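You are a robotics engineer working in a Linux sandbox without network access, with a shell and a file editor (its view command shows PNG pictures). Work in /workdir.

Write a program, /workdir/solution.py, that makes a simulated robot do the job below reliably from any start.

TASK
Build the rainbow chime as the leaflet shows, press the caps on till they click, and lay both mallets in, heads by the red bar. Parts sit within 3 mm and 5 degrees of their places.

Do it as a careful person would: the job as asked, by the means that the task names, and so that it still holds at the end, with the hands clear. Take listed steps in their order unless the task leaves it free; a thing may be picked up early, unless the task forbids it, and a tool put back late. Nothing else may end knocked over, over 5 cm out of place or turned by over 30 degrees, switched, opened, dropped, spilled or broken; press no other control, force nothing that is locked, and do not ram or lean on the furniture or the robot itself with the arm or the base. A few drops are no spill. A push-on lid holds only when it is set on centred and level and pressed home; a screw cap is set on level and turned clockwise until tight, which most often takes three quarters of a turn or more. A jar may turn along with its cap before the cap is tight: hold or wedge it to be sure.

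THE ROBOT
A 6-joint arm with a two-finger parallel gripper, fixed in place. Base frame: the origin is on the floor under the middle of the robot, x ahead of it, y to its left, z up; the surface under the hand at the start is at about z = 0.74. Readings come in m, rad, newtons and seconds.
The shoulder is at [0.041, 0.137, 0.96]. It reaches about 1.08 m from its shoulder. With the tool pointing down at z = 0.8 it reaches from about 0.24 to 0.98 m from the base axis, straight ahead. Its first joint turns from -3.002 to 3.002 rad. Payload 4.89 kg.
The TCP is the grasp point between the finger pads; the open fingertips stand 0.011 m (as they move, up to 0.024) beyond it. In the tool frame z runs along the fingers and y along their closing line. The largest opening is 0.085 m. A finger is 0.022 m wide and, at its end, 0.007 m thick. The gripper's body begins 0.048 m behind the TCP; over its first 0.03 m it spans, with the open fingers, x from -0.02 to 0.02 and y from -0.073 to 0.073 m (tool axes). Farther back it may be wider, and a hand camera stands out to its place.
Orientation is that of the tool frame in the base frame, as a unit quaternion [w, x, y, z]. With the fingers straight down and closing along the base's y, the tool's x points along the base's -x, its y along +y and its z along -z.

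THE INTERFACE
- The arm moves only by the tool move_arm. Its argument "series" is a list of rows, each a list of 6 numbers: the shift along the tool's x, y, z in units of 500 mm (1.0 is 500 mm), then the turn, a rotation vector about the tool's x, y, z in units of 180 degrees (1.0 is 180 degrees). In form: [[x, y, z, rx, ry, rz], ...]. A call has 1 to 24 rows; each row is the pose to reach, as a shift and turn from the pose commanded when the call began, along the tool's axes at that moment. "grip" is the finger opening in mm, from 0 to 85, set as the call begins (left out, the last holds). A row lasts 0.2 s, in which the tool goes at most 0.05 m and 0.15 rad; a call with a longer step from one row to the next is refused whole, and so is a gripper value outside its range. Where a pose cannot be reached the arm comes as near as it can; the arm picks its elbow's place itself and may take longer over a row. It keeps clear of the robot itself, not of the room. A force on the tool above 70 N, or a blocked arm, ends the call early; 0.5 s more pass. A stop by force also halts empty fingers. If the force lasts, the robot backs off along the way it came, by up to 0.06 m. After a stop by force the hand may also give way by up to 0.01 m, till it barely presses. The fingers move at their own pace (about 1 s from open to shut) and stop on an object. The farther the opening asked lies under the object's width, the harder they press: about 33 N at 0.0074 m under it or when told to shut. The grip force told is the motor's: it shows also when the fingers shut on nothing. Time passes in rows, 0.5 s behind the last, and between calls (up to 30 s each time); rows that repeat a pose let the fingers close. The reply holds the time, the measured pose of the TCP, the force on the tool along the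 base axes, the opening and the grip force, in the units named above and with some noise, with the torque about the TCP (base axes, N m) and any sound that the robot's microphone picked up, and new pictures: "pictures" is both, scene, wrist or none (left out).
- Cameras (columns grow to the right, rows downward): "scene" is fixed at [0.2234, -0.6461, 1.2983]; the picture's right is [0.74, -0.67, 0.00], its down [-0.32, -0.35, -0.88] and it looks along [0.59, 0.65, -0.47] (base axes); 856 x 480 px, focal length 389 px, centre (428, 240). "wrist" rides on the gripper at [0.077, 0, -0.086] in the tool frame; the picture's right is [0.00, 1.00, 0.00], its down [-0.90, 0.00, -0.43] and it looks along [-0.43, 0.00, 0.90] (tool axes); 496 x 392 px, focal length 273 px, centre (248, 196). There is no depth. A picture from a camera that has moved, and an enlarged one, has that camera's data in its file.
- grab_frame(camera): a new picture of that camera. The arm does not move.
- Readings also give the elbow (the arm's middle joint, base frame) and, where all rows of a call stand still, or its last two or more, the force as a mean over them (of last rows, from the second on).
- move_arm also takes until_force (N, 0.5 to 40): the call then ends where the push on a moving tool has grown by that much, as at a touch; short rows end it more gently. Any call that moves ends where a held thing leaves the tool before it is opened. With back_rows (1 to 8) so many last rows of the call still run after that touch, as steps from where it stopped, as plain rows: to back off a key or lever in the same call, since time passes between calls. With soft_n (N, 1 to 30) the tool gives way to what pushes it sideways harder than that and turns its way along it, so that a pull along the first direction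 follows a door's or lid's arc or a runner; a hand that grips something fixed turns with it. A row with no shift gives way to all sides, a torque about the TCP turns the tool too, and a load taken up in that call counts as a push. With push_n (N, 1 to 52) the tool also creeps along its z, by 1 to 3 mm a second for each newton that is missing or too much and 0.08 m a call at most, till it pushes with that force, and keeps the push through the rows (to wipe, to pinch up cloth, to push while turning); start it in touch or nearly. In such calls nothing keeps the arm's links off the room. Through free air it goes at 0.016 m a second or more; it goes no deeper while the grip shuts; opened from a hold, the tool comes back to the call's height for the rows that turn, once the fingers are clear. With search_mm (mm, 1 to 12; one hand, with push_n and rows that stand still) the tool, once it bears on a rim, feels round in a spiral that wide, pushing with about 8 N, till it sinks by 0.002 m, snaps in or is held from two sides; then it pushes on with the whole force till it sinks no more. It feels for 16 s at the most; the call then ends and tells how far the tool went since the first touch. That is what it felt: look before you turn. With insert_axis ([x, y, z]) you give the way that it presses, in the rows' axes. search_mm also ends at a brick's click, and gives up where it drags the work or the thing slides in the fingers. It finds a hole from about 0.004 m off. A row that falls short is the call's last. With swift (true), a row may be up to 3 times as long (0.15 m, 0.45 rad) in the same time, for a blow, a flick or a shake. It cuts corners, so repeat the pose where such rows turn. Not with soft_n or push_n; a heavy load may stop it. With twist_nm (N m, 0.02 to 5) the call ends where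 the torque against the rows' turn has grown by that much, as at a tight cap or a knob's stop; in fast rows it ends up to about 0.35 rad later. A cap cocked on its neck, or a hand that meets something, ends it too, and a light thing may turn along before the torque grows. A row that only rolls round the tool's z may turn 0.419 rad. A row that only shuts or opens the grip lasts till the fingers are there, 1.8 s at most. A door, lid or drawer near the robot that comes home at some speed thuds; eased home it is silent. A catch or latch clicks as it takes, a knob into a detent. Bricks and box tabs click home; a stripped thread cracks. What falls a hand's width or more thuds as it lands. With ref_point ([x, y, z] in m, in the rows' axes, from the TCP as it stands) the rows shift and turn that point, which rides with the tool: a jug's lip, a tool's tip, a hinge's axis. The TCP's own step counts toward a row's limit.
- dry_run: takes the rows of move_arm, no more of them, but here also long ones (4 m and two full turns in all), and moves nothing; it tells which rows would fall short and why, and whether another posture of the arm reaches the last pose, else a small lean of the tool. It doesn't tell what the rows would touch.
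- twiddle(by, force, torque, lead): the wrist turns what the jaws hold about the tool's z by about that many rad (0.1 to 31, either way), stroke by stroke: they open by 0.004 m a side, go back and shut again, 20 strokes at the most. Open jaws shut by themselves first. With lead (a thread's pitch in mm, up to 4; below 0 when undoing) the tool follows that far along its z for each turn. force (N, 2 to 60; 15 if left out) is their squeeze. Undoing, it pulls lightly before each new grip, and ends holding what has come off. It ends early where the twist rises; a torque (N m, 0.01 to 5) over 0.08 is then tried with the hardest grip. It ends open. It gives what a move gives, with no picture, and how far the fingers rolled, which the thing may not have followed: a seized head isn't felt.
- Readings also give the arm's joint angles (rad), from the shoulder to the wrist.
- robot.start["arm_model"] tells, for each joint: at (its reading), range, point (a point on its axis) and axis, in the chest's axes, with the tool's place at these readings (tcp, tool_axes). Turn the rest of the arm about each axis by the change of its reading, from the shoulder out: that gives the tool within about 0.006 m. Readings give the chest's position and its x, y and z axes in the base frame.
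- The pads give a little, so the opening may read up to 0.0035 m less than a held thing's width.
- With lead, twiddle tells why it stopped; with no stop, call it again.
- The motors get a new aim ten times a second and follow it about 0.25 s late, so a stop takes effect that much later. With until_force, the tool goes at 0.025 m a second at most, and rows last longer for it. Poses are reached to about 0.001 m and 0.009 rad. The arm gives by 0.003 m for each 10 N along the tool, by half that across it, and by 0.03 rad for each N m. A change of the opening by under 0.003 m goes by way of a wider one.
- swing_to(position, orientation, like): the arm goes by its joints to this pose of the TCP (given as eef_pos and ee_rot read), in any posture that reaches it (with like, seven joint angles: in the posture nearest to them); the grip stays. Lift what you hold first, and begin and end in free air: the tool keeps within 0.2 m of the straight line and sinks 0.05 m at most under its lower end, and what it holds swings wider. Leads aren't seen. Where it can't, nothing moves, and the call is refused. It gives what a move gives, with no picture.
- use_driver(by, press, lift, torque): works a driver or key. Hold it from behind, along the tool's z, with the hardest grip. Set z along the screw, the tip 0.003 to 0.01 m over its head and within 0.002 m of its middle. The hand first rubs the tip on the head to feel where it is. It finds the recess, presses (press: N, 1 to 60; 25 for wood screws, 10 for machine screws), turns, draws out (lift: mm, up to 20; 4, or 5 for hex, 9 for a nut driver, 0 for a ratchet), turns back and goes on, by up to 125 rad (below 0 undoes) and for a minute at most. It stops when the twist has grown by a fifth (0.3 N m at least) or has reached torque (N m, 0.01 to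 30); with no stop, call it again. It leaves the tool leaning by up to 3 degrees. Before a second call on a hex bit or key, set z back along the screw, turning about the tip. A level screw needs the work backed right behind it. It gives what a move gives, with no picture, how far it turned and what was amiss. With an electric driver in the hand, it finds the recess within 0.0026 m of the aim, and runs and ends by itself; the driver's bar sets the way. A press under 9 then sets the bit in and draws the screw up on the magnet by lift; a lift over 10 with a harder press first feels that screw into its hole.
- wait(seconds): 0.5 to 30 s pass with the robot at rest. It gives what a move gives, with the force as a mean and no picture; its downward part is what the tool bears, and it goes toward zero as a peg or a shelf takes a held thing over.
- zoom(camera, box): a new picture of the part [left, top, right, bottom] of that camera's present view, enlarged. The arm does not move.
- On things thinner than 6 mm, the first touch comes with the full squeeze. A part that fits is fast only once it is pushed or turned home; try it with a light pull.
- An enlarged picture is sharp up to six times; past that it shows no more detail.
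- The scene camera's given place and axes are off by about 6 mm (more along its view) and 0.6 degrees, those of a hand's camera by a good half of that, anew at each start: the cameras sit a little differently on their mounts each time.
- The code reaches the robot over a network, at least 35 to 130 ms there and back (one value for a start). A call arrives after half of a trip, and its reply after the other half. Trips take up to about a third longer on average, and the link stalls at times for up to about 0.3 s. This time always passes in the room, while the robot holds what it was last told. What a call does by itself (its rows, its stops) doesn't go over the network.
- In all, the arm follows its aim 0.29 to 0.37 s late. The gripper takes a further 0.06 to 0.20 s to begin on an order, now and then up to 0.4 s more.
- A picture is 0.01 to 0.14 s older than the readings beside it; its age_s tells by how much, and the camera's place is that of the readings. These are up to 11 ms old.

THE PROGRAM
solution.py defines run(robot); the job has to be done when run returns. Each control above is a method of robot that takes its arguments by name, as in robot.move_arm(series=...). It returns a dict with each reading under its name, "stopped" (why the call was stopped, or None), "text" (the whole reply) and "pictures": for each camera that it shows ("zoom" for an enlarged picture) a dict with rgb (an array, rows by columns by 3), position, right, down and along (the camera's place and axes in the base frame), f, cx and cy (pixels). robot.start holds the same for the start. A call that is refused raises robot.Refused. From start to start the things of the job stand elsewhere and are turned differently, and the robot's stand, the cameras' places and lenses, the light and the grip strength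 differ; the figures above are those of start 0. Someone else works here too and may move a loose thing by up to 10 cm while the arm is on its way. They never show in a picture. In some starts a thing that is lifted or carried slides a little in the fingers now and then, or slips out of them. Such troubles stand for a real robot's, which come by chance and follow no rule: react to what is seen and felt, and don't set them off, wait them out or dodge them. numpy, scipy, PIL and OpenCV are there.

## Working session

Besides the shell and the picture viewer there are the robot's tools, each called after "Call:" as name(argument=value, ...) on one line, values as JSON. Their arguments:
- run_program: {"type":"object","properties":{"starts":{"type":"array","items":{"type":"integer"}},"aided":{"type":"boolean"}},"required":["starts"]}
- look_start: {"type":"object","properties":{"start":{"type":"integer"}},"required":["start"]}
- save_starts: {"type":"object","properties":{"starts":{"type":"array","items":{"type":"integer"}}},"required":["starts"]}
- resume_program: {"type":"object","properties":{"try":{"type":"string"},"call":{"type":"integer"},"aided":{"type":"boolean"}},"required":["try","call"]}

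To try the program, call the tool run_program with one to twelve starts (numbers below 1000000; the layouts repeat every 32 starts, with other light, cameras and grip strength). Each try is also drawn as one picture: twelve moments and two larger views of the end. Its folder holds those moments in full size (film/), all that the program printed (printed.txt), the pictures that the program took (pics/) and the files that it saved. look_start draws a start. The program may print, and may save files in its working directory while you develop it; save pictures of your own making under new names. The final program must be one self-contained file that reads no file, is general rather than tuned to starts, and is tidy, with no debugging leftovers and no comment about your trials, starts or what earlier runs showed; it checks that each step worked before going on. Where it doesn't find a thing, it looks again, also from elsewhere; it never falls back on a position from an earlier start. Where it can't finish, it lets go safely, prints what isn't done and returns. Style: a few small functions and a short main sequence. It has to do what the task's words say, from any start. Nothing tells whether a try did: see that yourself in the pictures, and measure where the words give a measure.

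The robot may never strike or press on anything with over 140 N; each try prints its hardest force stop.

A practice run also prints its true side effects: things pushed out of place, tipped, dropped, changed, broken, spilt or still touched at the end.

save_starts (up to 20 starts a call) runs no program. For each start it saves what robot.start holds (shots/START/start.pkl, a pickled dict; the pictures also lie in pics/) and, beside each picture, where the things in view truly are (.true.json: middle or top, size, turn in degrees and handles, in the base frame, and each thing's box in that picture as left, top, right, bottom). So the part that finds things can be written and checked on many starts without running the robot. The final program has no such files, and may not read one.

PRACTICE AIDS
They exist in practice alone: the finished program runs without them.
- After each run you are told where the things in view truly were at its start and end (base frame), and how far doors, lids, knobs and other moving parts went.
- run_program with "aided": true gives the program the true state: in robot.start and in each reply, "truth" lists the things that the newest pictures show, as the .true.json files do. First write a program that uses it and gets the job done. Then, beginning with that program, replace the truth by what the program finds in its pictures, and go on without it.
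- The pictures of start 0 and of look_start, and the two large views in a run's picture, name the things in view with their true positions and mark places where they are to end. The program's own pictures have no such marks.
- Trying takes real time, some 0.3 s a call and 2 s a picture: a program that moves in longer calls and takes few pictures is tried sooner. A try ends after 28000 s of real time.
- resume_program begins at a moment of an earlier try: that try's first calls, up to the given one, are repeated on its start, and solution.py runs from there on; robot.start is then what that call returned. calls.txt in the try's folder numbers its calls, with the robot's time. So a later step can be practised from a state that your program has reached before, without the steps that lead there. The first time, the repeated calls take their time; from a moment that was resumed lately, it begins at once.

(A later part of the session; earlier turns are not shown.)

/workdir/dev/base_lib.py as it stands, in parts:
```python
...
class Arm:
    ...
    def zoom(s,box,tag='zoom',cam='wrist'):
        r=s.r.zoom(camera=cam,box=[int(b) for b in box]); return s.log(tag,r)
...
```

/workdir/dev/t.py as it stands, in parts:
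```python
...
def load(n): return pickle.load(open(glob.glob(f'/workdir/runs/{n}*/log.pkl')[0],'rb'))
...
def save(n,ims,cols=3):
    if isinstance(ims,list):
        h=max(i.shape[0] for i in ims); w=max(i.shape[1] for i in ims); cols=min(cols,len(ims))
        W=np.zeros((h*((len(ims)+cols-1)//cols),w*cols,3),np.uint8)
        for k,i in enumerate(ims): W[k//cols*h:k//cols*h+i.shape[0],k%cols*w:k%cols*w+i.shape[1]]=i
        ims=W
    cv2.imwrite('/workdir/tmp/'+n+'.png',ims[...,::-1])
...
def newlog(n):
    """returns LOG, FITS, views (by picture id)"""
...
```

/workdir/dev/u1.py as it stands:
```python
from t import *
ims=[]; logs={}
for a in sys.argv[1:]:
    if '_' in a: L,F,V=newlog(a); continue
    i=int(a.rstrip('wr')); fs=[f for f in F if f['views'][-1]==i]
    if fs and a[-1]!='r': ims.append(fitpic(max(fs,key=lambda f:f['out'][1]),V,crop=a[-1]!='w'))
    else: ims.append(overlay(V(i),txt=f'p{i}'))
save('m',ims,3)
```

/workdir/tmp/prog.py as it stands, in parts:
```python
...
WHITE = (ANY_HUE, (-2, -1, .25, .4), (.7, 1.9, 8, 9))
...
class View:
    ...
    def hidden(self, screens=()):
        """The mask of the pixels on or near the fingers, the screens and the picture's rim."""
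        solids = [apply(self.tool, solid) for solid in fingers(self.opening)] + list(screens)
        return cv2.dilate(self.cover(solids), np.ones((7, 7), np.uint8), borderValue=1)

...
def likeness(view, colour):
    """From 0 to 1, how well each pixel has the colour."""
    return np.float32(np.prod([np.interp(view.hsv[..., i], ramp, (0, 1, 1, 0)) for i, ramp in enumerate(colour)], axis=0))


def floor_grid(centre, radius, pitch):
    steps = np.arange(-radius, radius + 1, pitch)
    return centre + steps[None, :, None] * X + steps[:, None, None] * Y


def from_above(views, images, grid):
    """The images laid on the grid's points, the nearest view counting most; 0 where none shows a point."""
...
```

View /workdir/tmp/m.png

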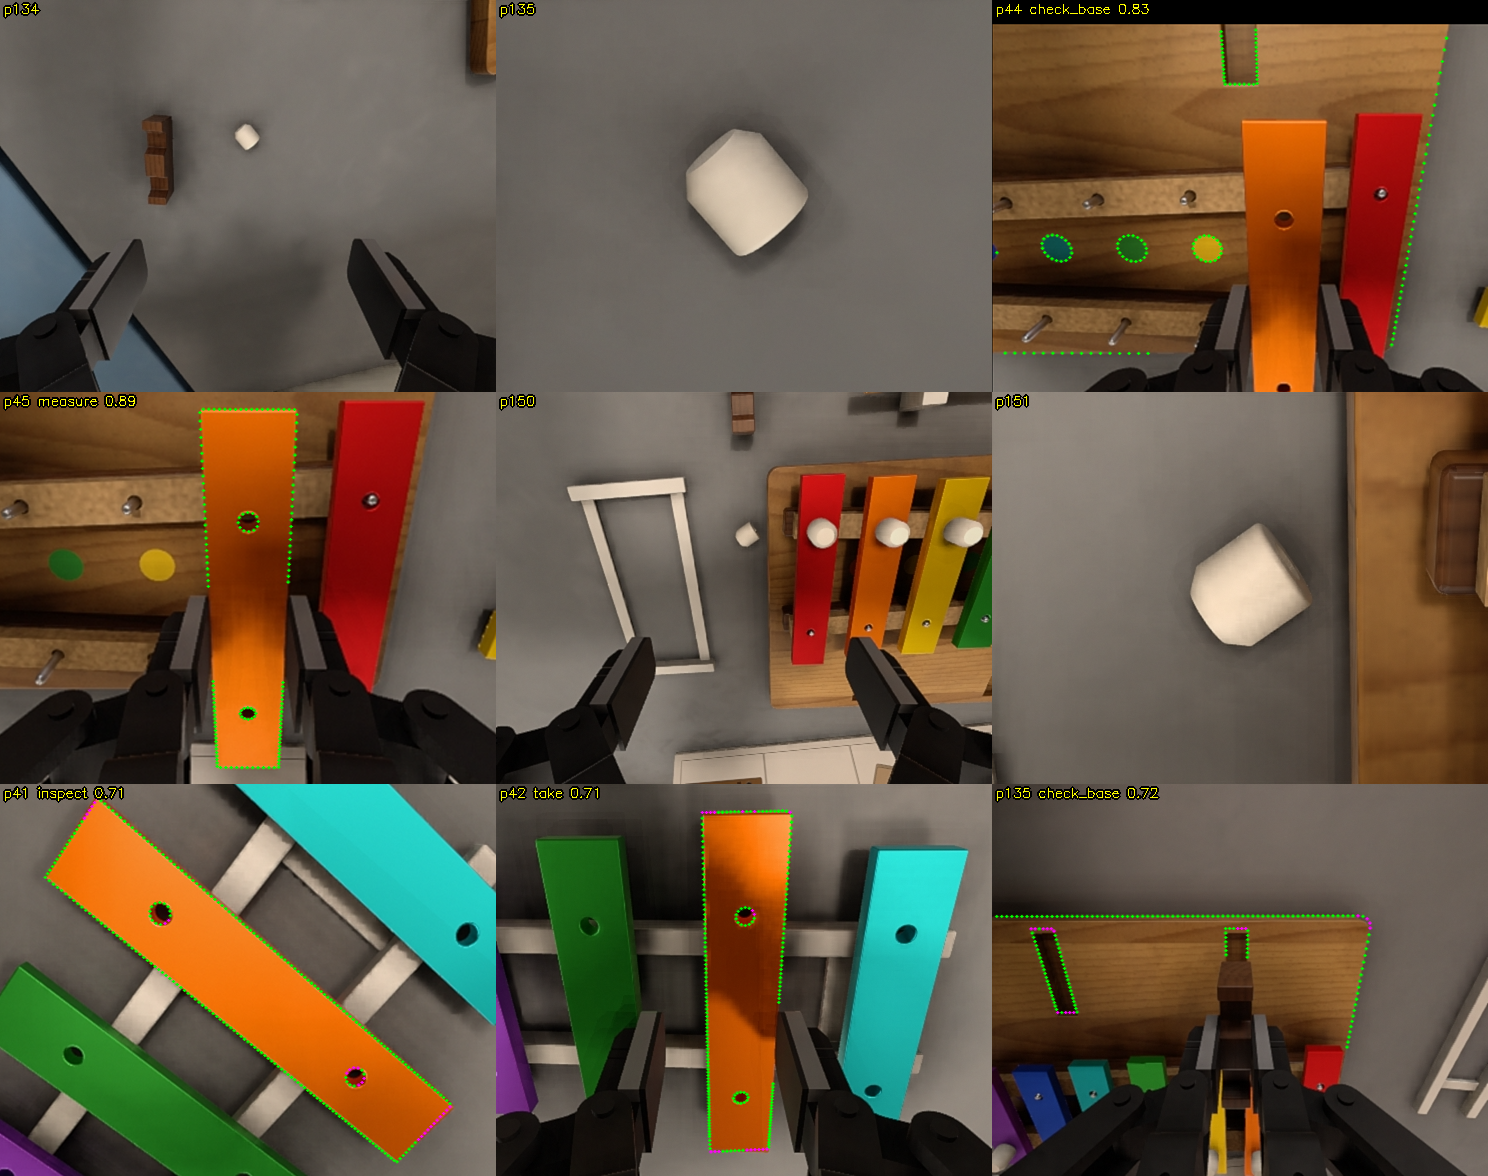

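```bash
cd /workdir && python - <<'EOF'
import pickle,glob,re,collections
C=collections.Counter()
for f in glob.glob('runs/009*/log.pkl'):
    L,F=pickle.load(open(f,'rb'))
    for r in L:
        if r.get('stopped'): C[re.sub(r'\d+(\.\d+)?','#',r['stopped'])]+=1
print(*C.items(),sep='\n'); print([k for k in L[-2]],[k for k in L[-1]])
EOF
grep -h -B1 -A1 ' search ' runs/009_start14/notes.txt | cut -c1-330 | sed -n 5,12p; grep -B6 'left the tool' runs/009_start11/notes.txt | grep plan; ls tmp | head -50; ls runs/002_start0/pics | head -40
```

```text
("stopped in row #: the force on the tool changed by as much as was asked; the commanded pose now lies on the row's line, as far along as the tool got", 294)
('stopped in row #: it sank and bears again, or is held from two sides; the commanded pose is now the measured one', 11)
('stopped in row #: the held thing left the tool; the commanded pose is now the measured one', 2)
['stopped', 'clock', 'eef_pos', 'ee_rot', 'ft_force', 'moment', 'width', 'grip_force', 'joint angles', 'elbow', "joints allow a turn about the tool's z of", 'chest position', 'chest axes', 'call', 'args', 'pictures'] ['stopped', 'taken', 'call', 'args', 'pictures']
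 138.0 c84 p29 STOP stopped in row 2: it sank and bears again, or is held from two sides; the commanded pose is now the measured one
 138.0 c84 p29 search .538] the tool went since the first touch: [0.0017, -0.0001, -0.0003] chest position: [-0.0001, -0.0, 0.9602] chest axes: [[1.0, -0.0001, 0.0001], [0.0001, 1.0, 0.0], [-0.0001, 0.0, 1.0]] stopped in row 2: it sank and bears again, or is held from two sides; the commanded pose is now the measured one
 138.0 c84 p29 felt [1.18 0.36 0.1 ] [-1.4  0.   1.7] 
--
 306.7 c190 p57 sunk [ 0.08 -0.24 12.14] [ 4.5  0.2 -1.1] 
 326.1 c191 p57 search 5, 0.0, 0.719, 1.836, 1.578, -0.052] elbow: [0.4363, -0.0443, 1.1477] joints allow a turn about the tool's z of: [2.967, -2.967] the tool went since the first touch: [0.0, -0.0006, -0.0012] chest position: [-0.0003, -0.0, 0.9602] chest axes: [[1.0, 0.0, 0.0002], [0.0, 1.0, 0.0], [-0.0002, 0.0, 1.0]]
 326.1 c191 p57 felt [ 0.28 -0.74 -1.96] [2.2 1.8 6.5] 
--
 499.4 c333 p108 plan cap [ 883.7 -214.7  765.6    0.1    0.   -45. ] 0.0 15.0
a.png
cal0.pkl
m.png
m2.png
prog.py
scenes.png
t.py
wrists.png
000_scene.json
000_scene.png
000_wrist.json
000_wrist.png
001_zoom.json
001_zoom.png
002_zoom.json
002_zoom.png
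003_zoom.json
003_zoom.png
004_zoom.json
004_zoom.png
005_zoom.json
005_zoom.png
006_zoom.json
006_zoom.png
007_zoom.json
007_zoom.png
008_zoom.json
008_zoom.png
009_zoom.json
009_zoom.png
```

```bash
cd /workdir && python dev/u1.py 008_start2 $(python - <<'EOF'
import pickle
L,F=pickle.load(open('/workdir/runs/008_start2/log.pkl','rb'))
print(str(sum(len(r['pictures']) for r in L)-1)+'r')
EOF
) && python - <<'EOF'
import cv2,glob,numpy as np
fs=sorted(glob.glob('/workdir/runs/00[23]_start0/pics/*zoom.png'))
ims=[cv2.putText(cv2.resize(cv2.imread(f),(240,170)),f[14:17]+f[-13:-9],(2,12),0,.45,(0,255,255),1) for f in fs][:36]
ims+=[ims[0]*0]*(-len(ims)%6)
cv2.imwrite('/workdir/tmp/m2.png',np.vstack([np.hstack(ims[i:i+6]) for i in range(0,len(ims),6)]))
EOF
```

```text
(no output)
```

View /workdir/tmp/m2.png

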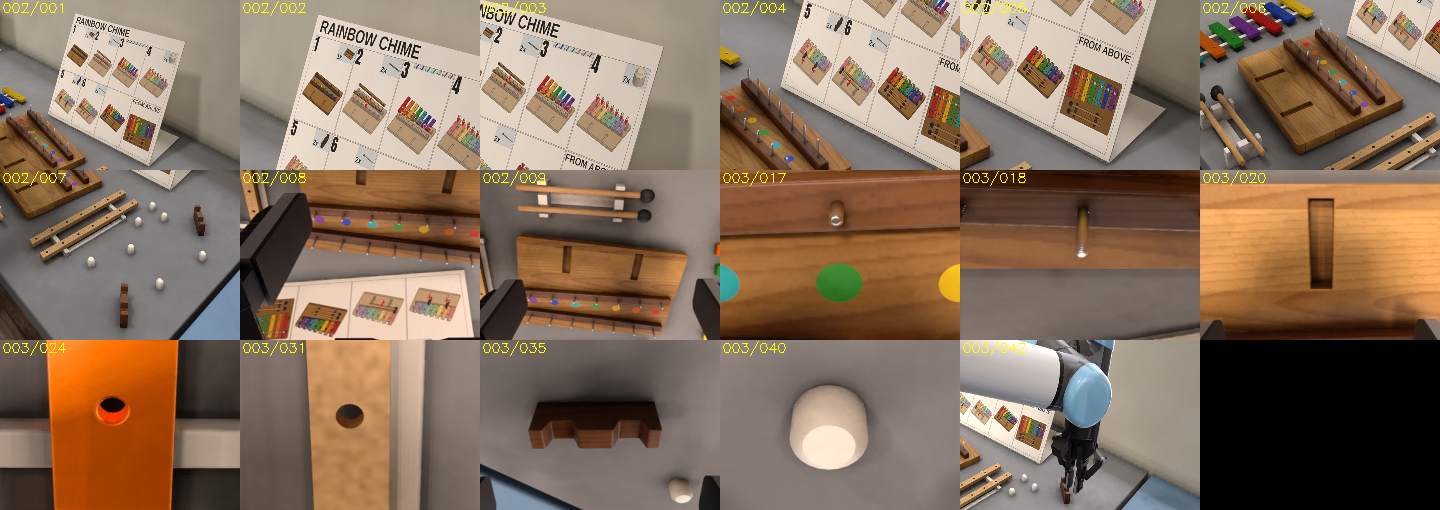

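```bash
cd /workdir && ls runs/004_start0/pics runs/005_start0/pics | grep png | tr '\n' ' '; python - <<'EOF'
import cv2,glob,numpy as np
fs=sorted(glob.glob('/workdir/runs/00[45]_start0/pics/*.png'))
ims=[cv2.putText(cv2.resize(cv2.imread(f),(200,150)),f[14:17]+'/'+f.split('/')[-1][:5],(2,12),0,.45,(0,255,255),1) for f in fs][:42]
ims+=[ims[0]*0]*(-len(ims)%7)
cv2.imwrite('/workdir/tmp/m2.png',np.vstack([np.hstack(ims[i:i+7]) for i in range(0,len(ims),7)]))
EOF
```

```text
000_scene.png 000_wrist.png 030_wrist.png 031_zoom.png 032_zoom.png 035_wrist.png 036_zoom.png 037_zoom.png 041_wrist.png 042_zoom.png 043_zoom.png 046_wrist.png 047_zoom.png 048_zoom.png 050_wrist.png 051_zoom.png 052_zoom.png 056_wrist.png 057_zoom.png 058_zoom.png 071_wrist.png 072_zoom.png 075_wrist.png 076_zoom.png 080_wrist.png 081_zoom.png 083_wrist.png 084_zoom.png 087_wrist.png 088_zoom.png 091_wrist.png 092_zoom.png 095_wrist.png 096_zoom.png 100_wrist.png 101_zoom.png 103_wrist.png 104_zoom.png 107_wrist.png 108_zoom.png 000_scene.png 000_wrist.png 002_wrist.png 003_wrist.png 005_wrist.png 007_wrist.png 010_wrist.png 012_wrist.png 014_wrist.png 016_wrist.png 018_wrist.png 021_wrist.png 023_wrist.png 025_wrist.png 027_wrist.png 029_wrist.png 032_wrist.png 034_wrist.png 036_wrist.png 038_wrist.png 040_wrist.png 043_wrist.png 045_wrist.png 047_wrist.png 049_wrist.png 051_wrist.png 054_wrist.png 056_wrist.png 058_wrist.png 060_wrist.png 062_wrist.png 065_wrist.png 067_wrist.png 069_wrist.png 071_wrist.png 073_wrist.png 076_wrist.png 078_wrist.png 080_wrist.png 082_wrist.png 084_wrist.png 087_wrist.png 089_wrist.png 091_wrist.png 093_wrist.png 095_wrist.png 098_wrist.png 100_wrist.png 102_wrist.png 104_wrist.png 106_wrist.png 109_wrist.png 111_wrist.png 113_wrist.png 115_wrist.png 118_wrist.png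 120_wrist.png 
```

View /workdir/tmp/m2.png

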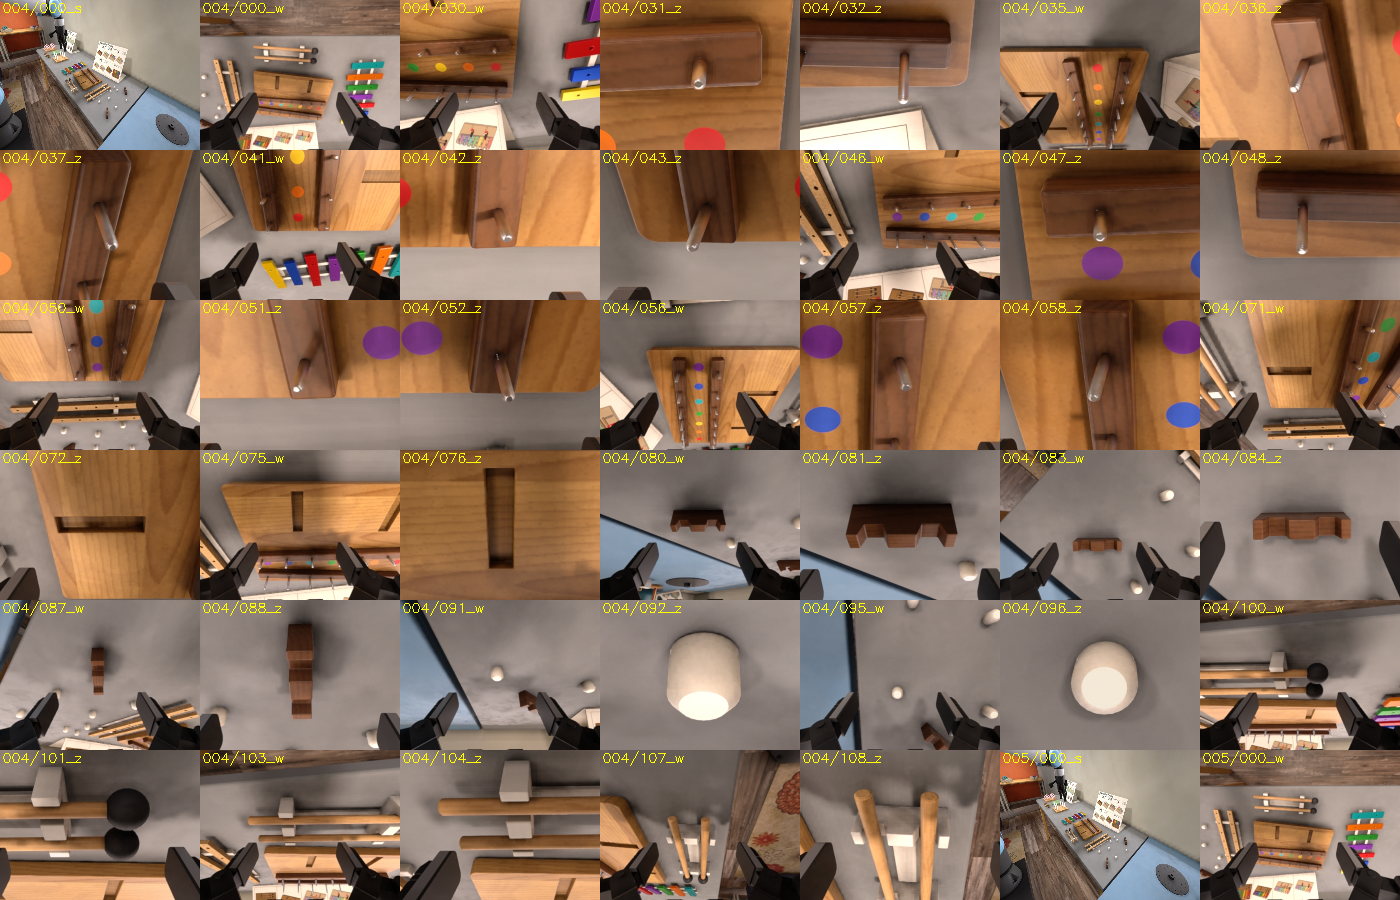

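```bash
cd /workdir && python - <<'EOF'
import cv2,numpy as np
im=cv2.imread('/workdir/runs/002_start0/pics/005_zoom.png'); print(im.shape)
hsv=cv2.cvtColor(im,cv2.COLOR_BGR2HSV); m=((hsv[...,1]>90)|(hsv[...,2]<70)).astype(np.uint8)
m=cv2.morphologyEx(m,cv2.MORPH_OPEN,np.ones((3,3)))
n,lab,st,ce=cv2.connectedComponentsWithStats(m); h,w=m.shape
k=lab[int(h*.55),int(w*.55)]; c=max(cv2.findContours((lab==k).astype(np.uint8),0,1)[0],key=len)[:,0].astype(float)
q=cv2.approxPolyDP(cv2.convexHull(np.float32(c)),8,True)[:,0]; print(q)
L=[]
for a,b in zip(q,np.roll(q,-1,0)):
    d=(b-a)/np.linalg.norm(b-a); t=(c-a)@d/np.linalg.norm(b-a); s=c[(t>.1)&(t<.9)&(abs((c-a)@[d[1],-d[0]])<6)]
    vx,vy,x,y=cv2.fitLine(np.float32(s),cv2.DIST_HUBER,0,.01,.01)[:,0]; L.append(np.cross([x,y,1],[x+vx,y+vy,1]))
P=[np.cross(L[i-1],L[i]) for i in range(4)]; P=np.float32([p[:2]/p[2] for p in P]); i=np.argmin(P[:,1]); P=np.roll(P,-i,0); print(P)
H=cv2.getPerspectiveTransform(P,np.float32([[0,0],[310,0],[310,230],[0,230]])*4+40)
r=cv2.warpPerspective(im,H,(1320,1000),flags=cv2.INTER_CUBIC)
for u in range(-150,151,10):
    x=int((u+155)*4+40); cv2.line(r,(x,930),(x,990),(255,0,0),1)
    if u%50==0: cv2.putText(r,str(u),(x,998),0,.5,(255,0,0),1)
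for u in (-114.8,-102.5,-90.2,99.7,-72,-58,58,72): x=int((u+155)*4+40); cv2.line(r,(x,640),(x,930),(0,255,0),1)
cv2.imwrite('/workdir/tmp/m2.png',r)
EOF
```

```text
(480, 856, 3)
[[405. 183.]
 [578. 240.]
 [525. 381.]
 [358. 318.]]
[[405.7402  180.27368]
 [579.28345 238.92273]
 [525.6947  382.87457]
 [355.6727  317.0912 ]]
```

View /workdir/tmp/m2.png

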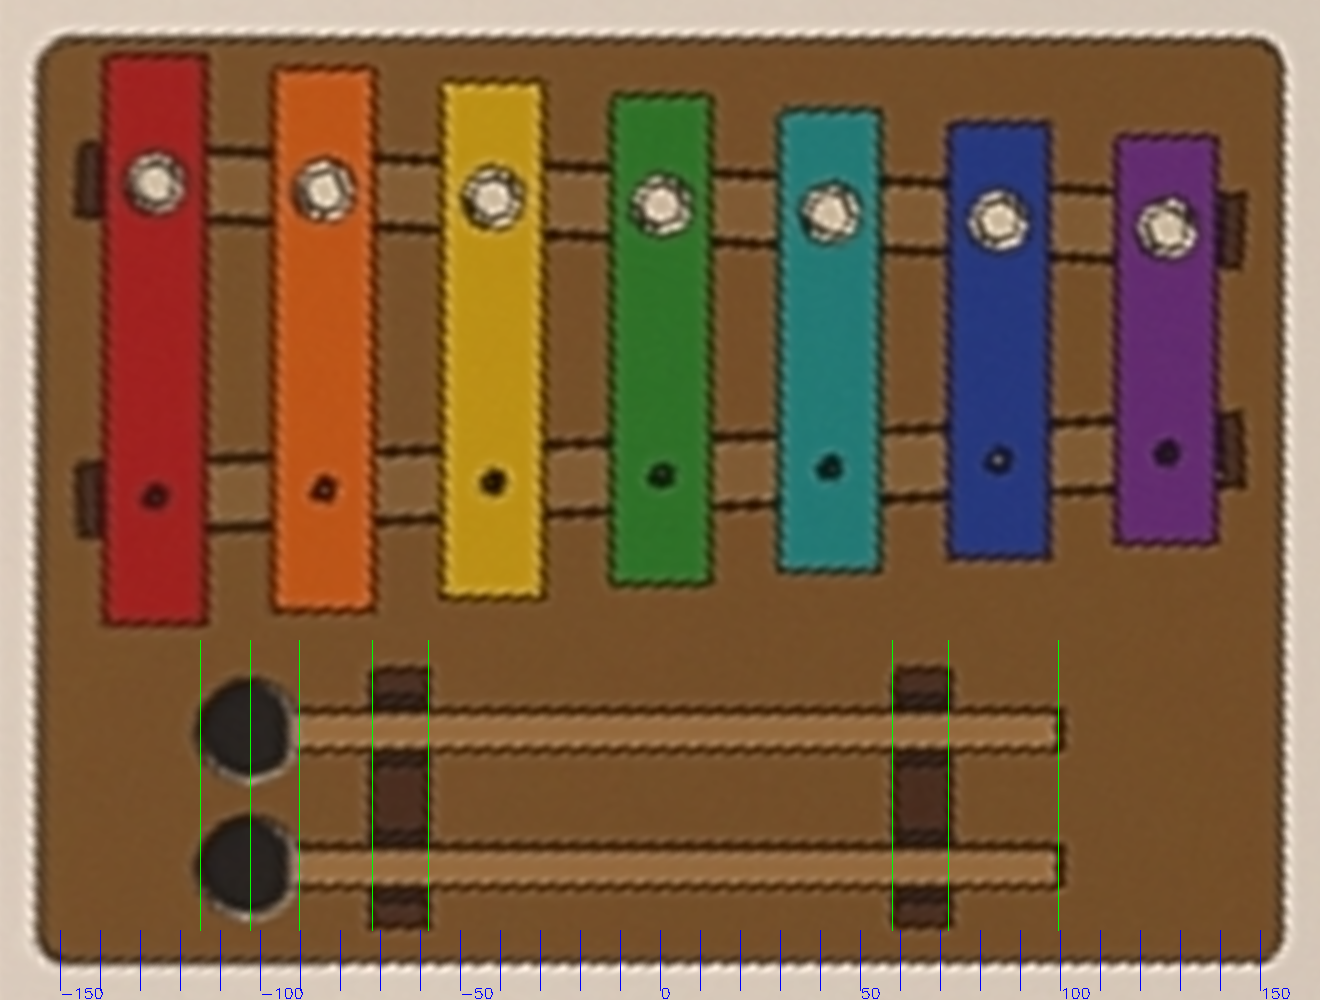

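```bash
cd /workdir && cat > dev/u5.py <<'EOF'
from t import *
runs=sorted(glob.glob('/workdir/runs/00[89]*'))
for run in runs[::3]:
    L,F,V=newlog(run.split('/')[-1]); out=[]
    for i in [1,2,3,4,5,6,7,8,9,19,26,33,40]:
        v=V(i); px=v.rgb[v.hidden()==0]; g=px[(np.ptp(px,axis=1)<.22*px.max(1))&(px.max(1)>35)]
        out.append(np.median(g,0) if len(g)>500 else np.zeros(3))
    out=np.array(out); print(run[-8:],out[:,1].round(),(out[:,0]/out[:,2]).round(2))
ims=[]
for run in ('009_start15','009_start3','009_start9'):
    L,F,V=newlog(run); vs=[V(i) for i in range(1,10)]
    grid=floor_grid(np.array([780,-250,747.]),250,1)
    rgb=np.stack([from_above(vs,[v.rgb[...,c] for v in vs],grid) for c in range(3)],-1)
    w=from_above(vs,[likeness(v,WHITE) for v in vs],grid)
    ims+=[np.uint8(rgb),np.uint8(np.dstack([w]*3)*255)]
save('m',ims[0::2]+ims[1::2],3)
EOF
python dev/u5.py
```

```text
8_start0 [155. 136. 125. 171. 136. 153. 141. 140. 179. 136. 140. 159. 156.] [1.07 1.15 1.17 1.17 1.16 1.03 1.01 1.1  1.16 1.15 1.16 1.17 1.17]
8_start4 [141. 126. 126. 143. 142. 136. 145. 115. 147. 124. 106. 121. 136.] [1.06 1.16 1.16 1.16 1.16 1.08 1.07 1.08 1.14 1.15 1.19 1.19 1.16]
_start12 [106. 111. 114. 112. 101. 111. 104. 104. 103. 105.  96.  77.  73.] [1.14 1.16 1.15 1.15 1.16 1.15 1.15 1.15 1.15 1.17 1.16 1.15 1.17]
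_start15 [136. 126. 122. 138. 133. 131. 142. 143. 142. 122. 136. 140. 141.] [1.09 1.1  1.1  1.09 1.11 1.08 1.09 1.13 1.14 1.08 1.08 1.09 1.1 ]
9_start6 [135. 115. 120. 133. 126. 129. 124. 121. 135. 116. 110. 127. 133.] [1.08 1.16 1.15 1.15 1.16 1.08 1.02 1.09 1.15 1.16 1.16 1.15 1.15]
9_start9 [103. 116. 107.  97. 107. 108. 109. 147. 105. 105. 110.  98. 101.] [1.13 1.07 1.05 1.05 1.05 1.09 1.05 1.1  1.03 1.06 1.06 1.04 1.05]
```

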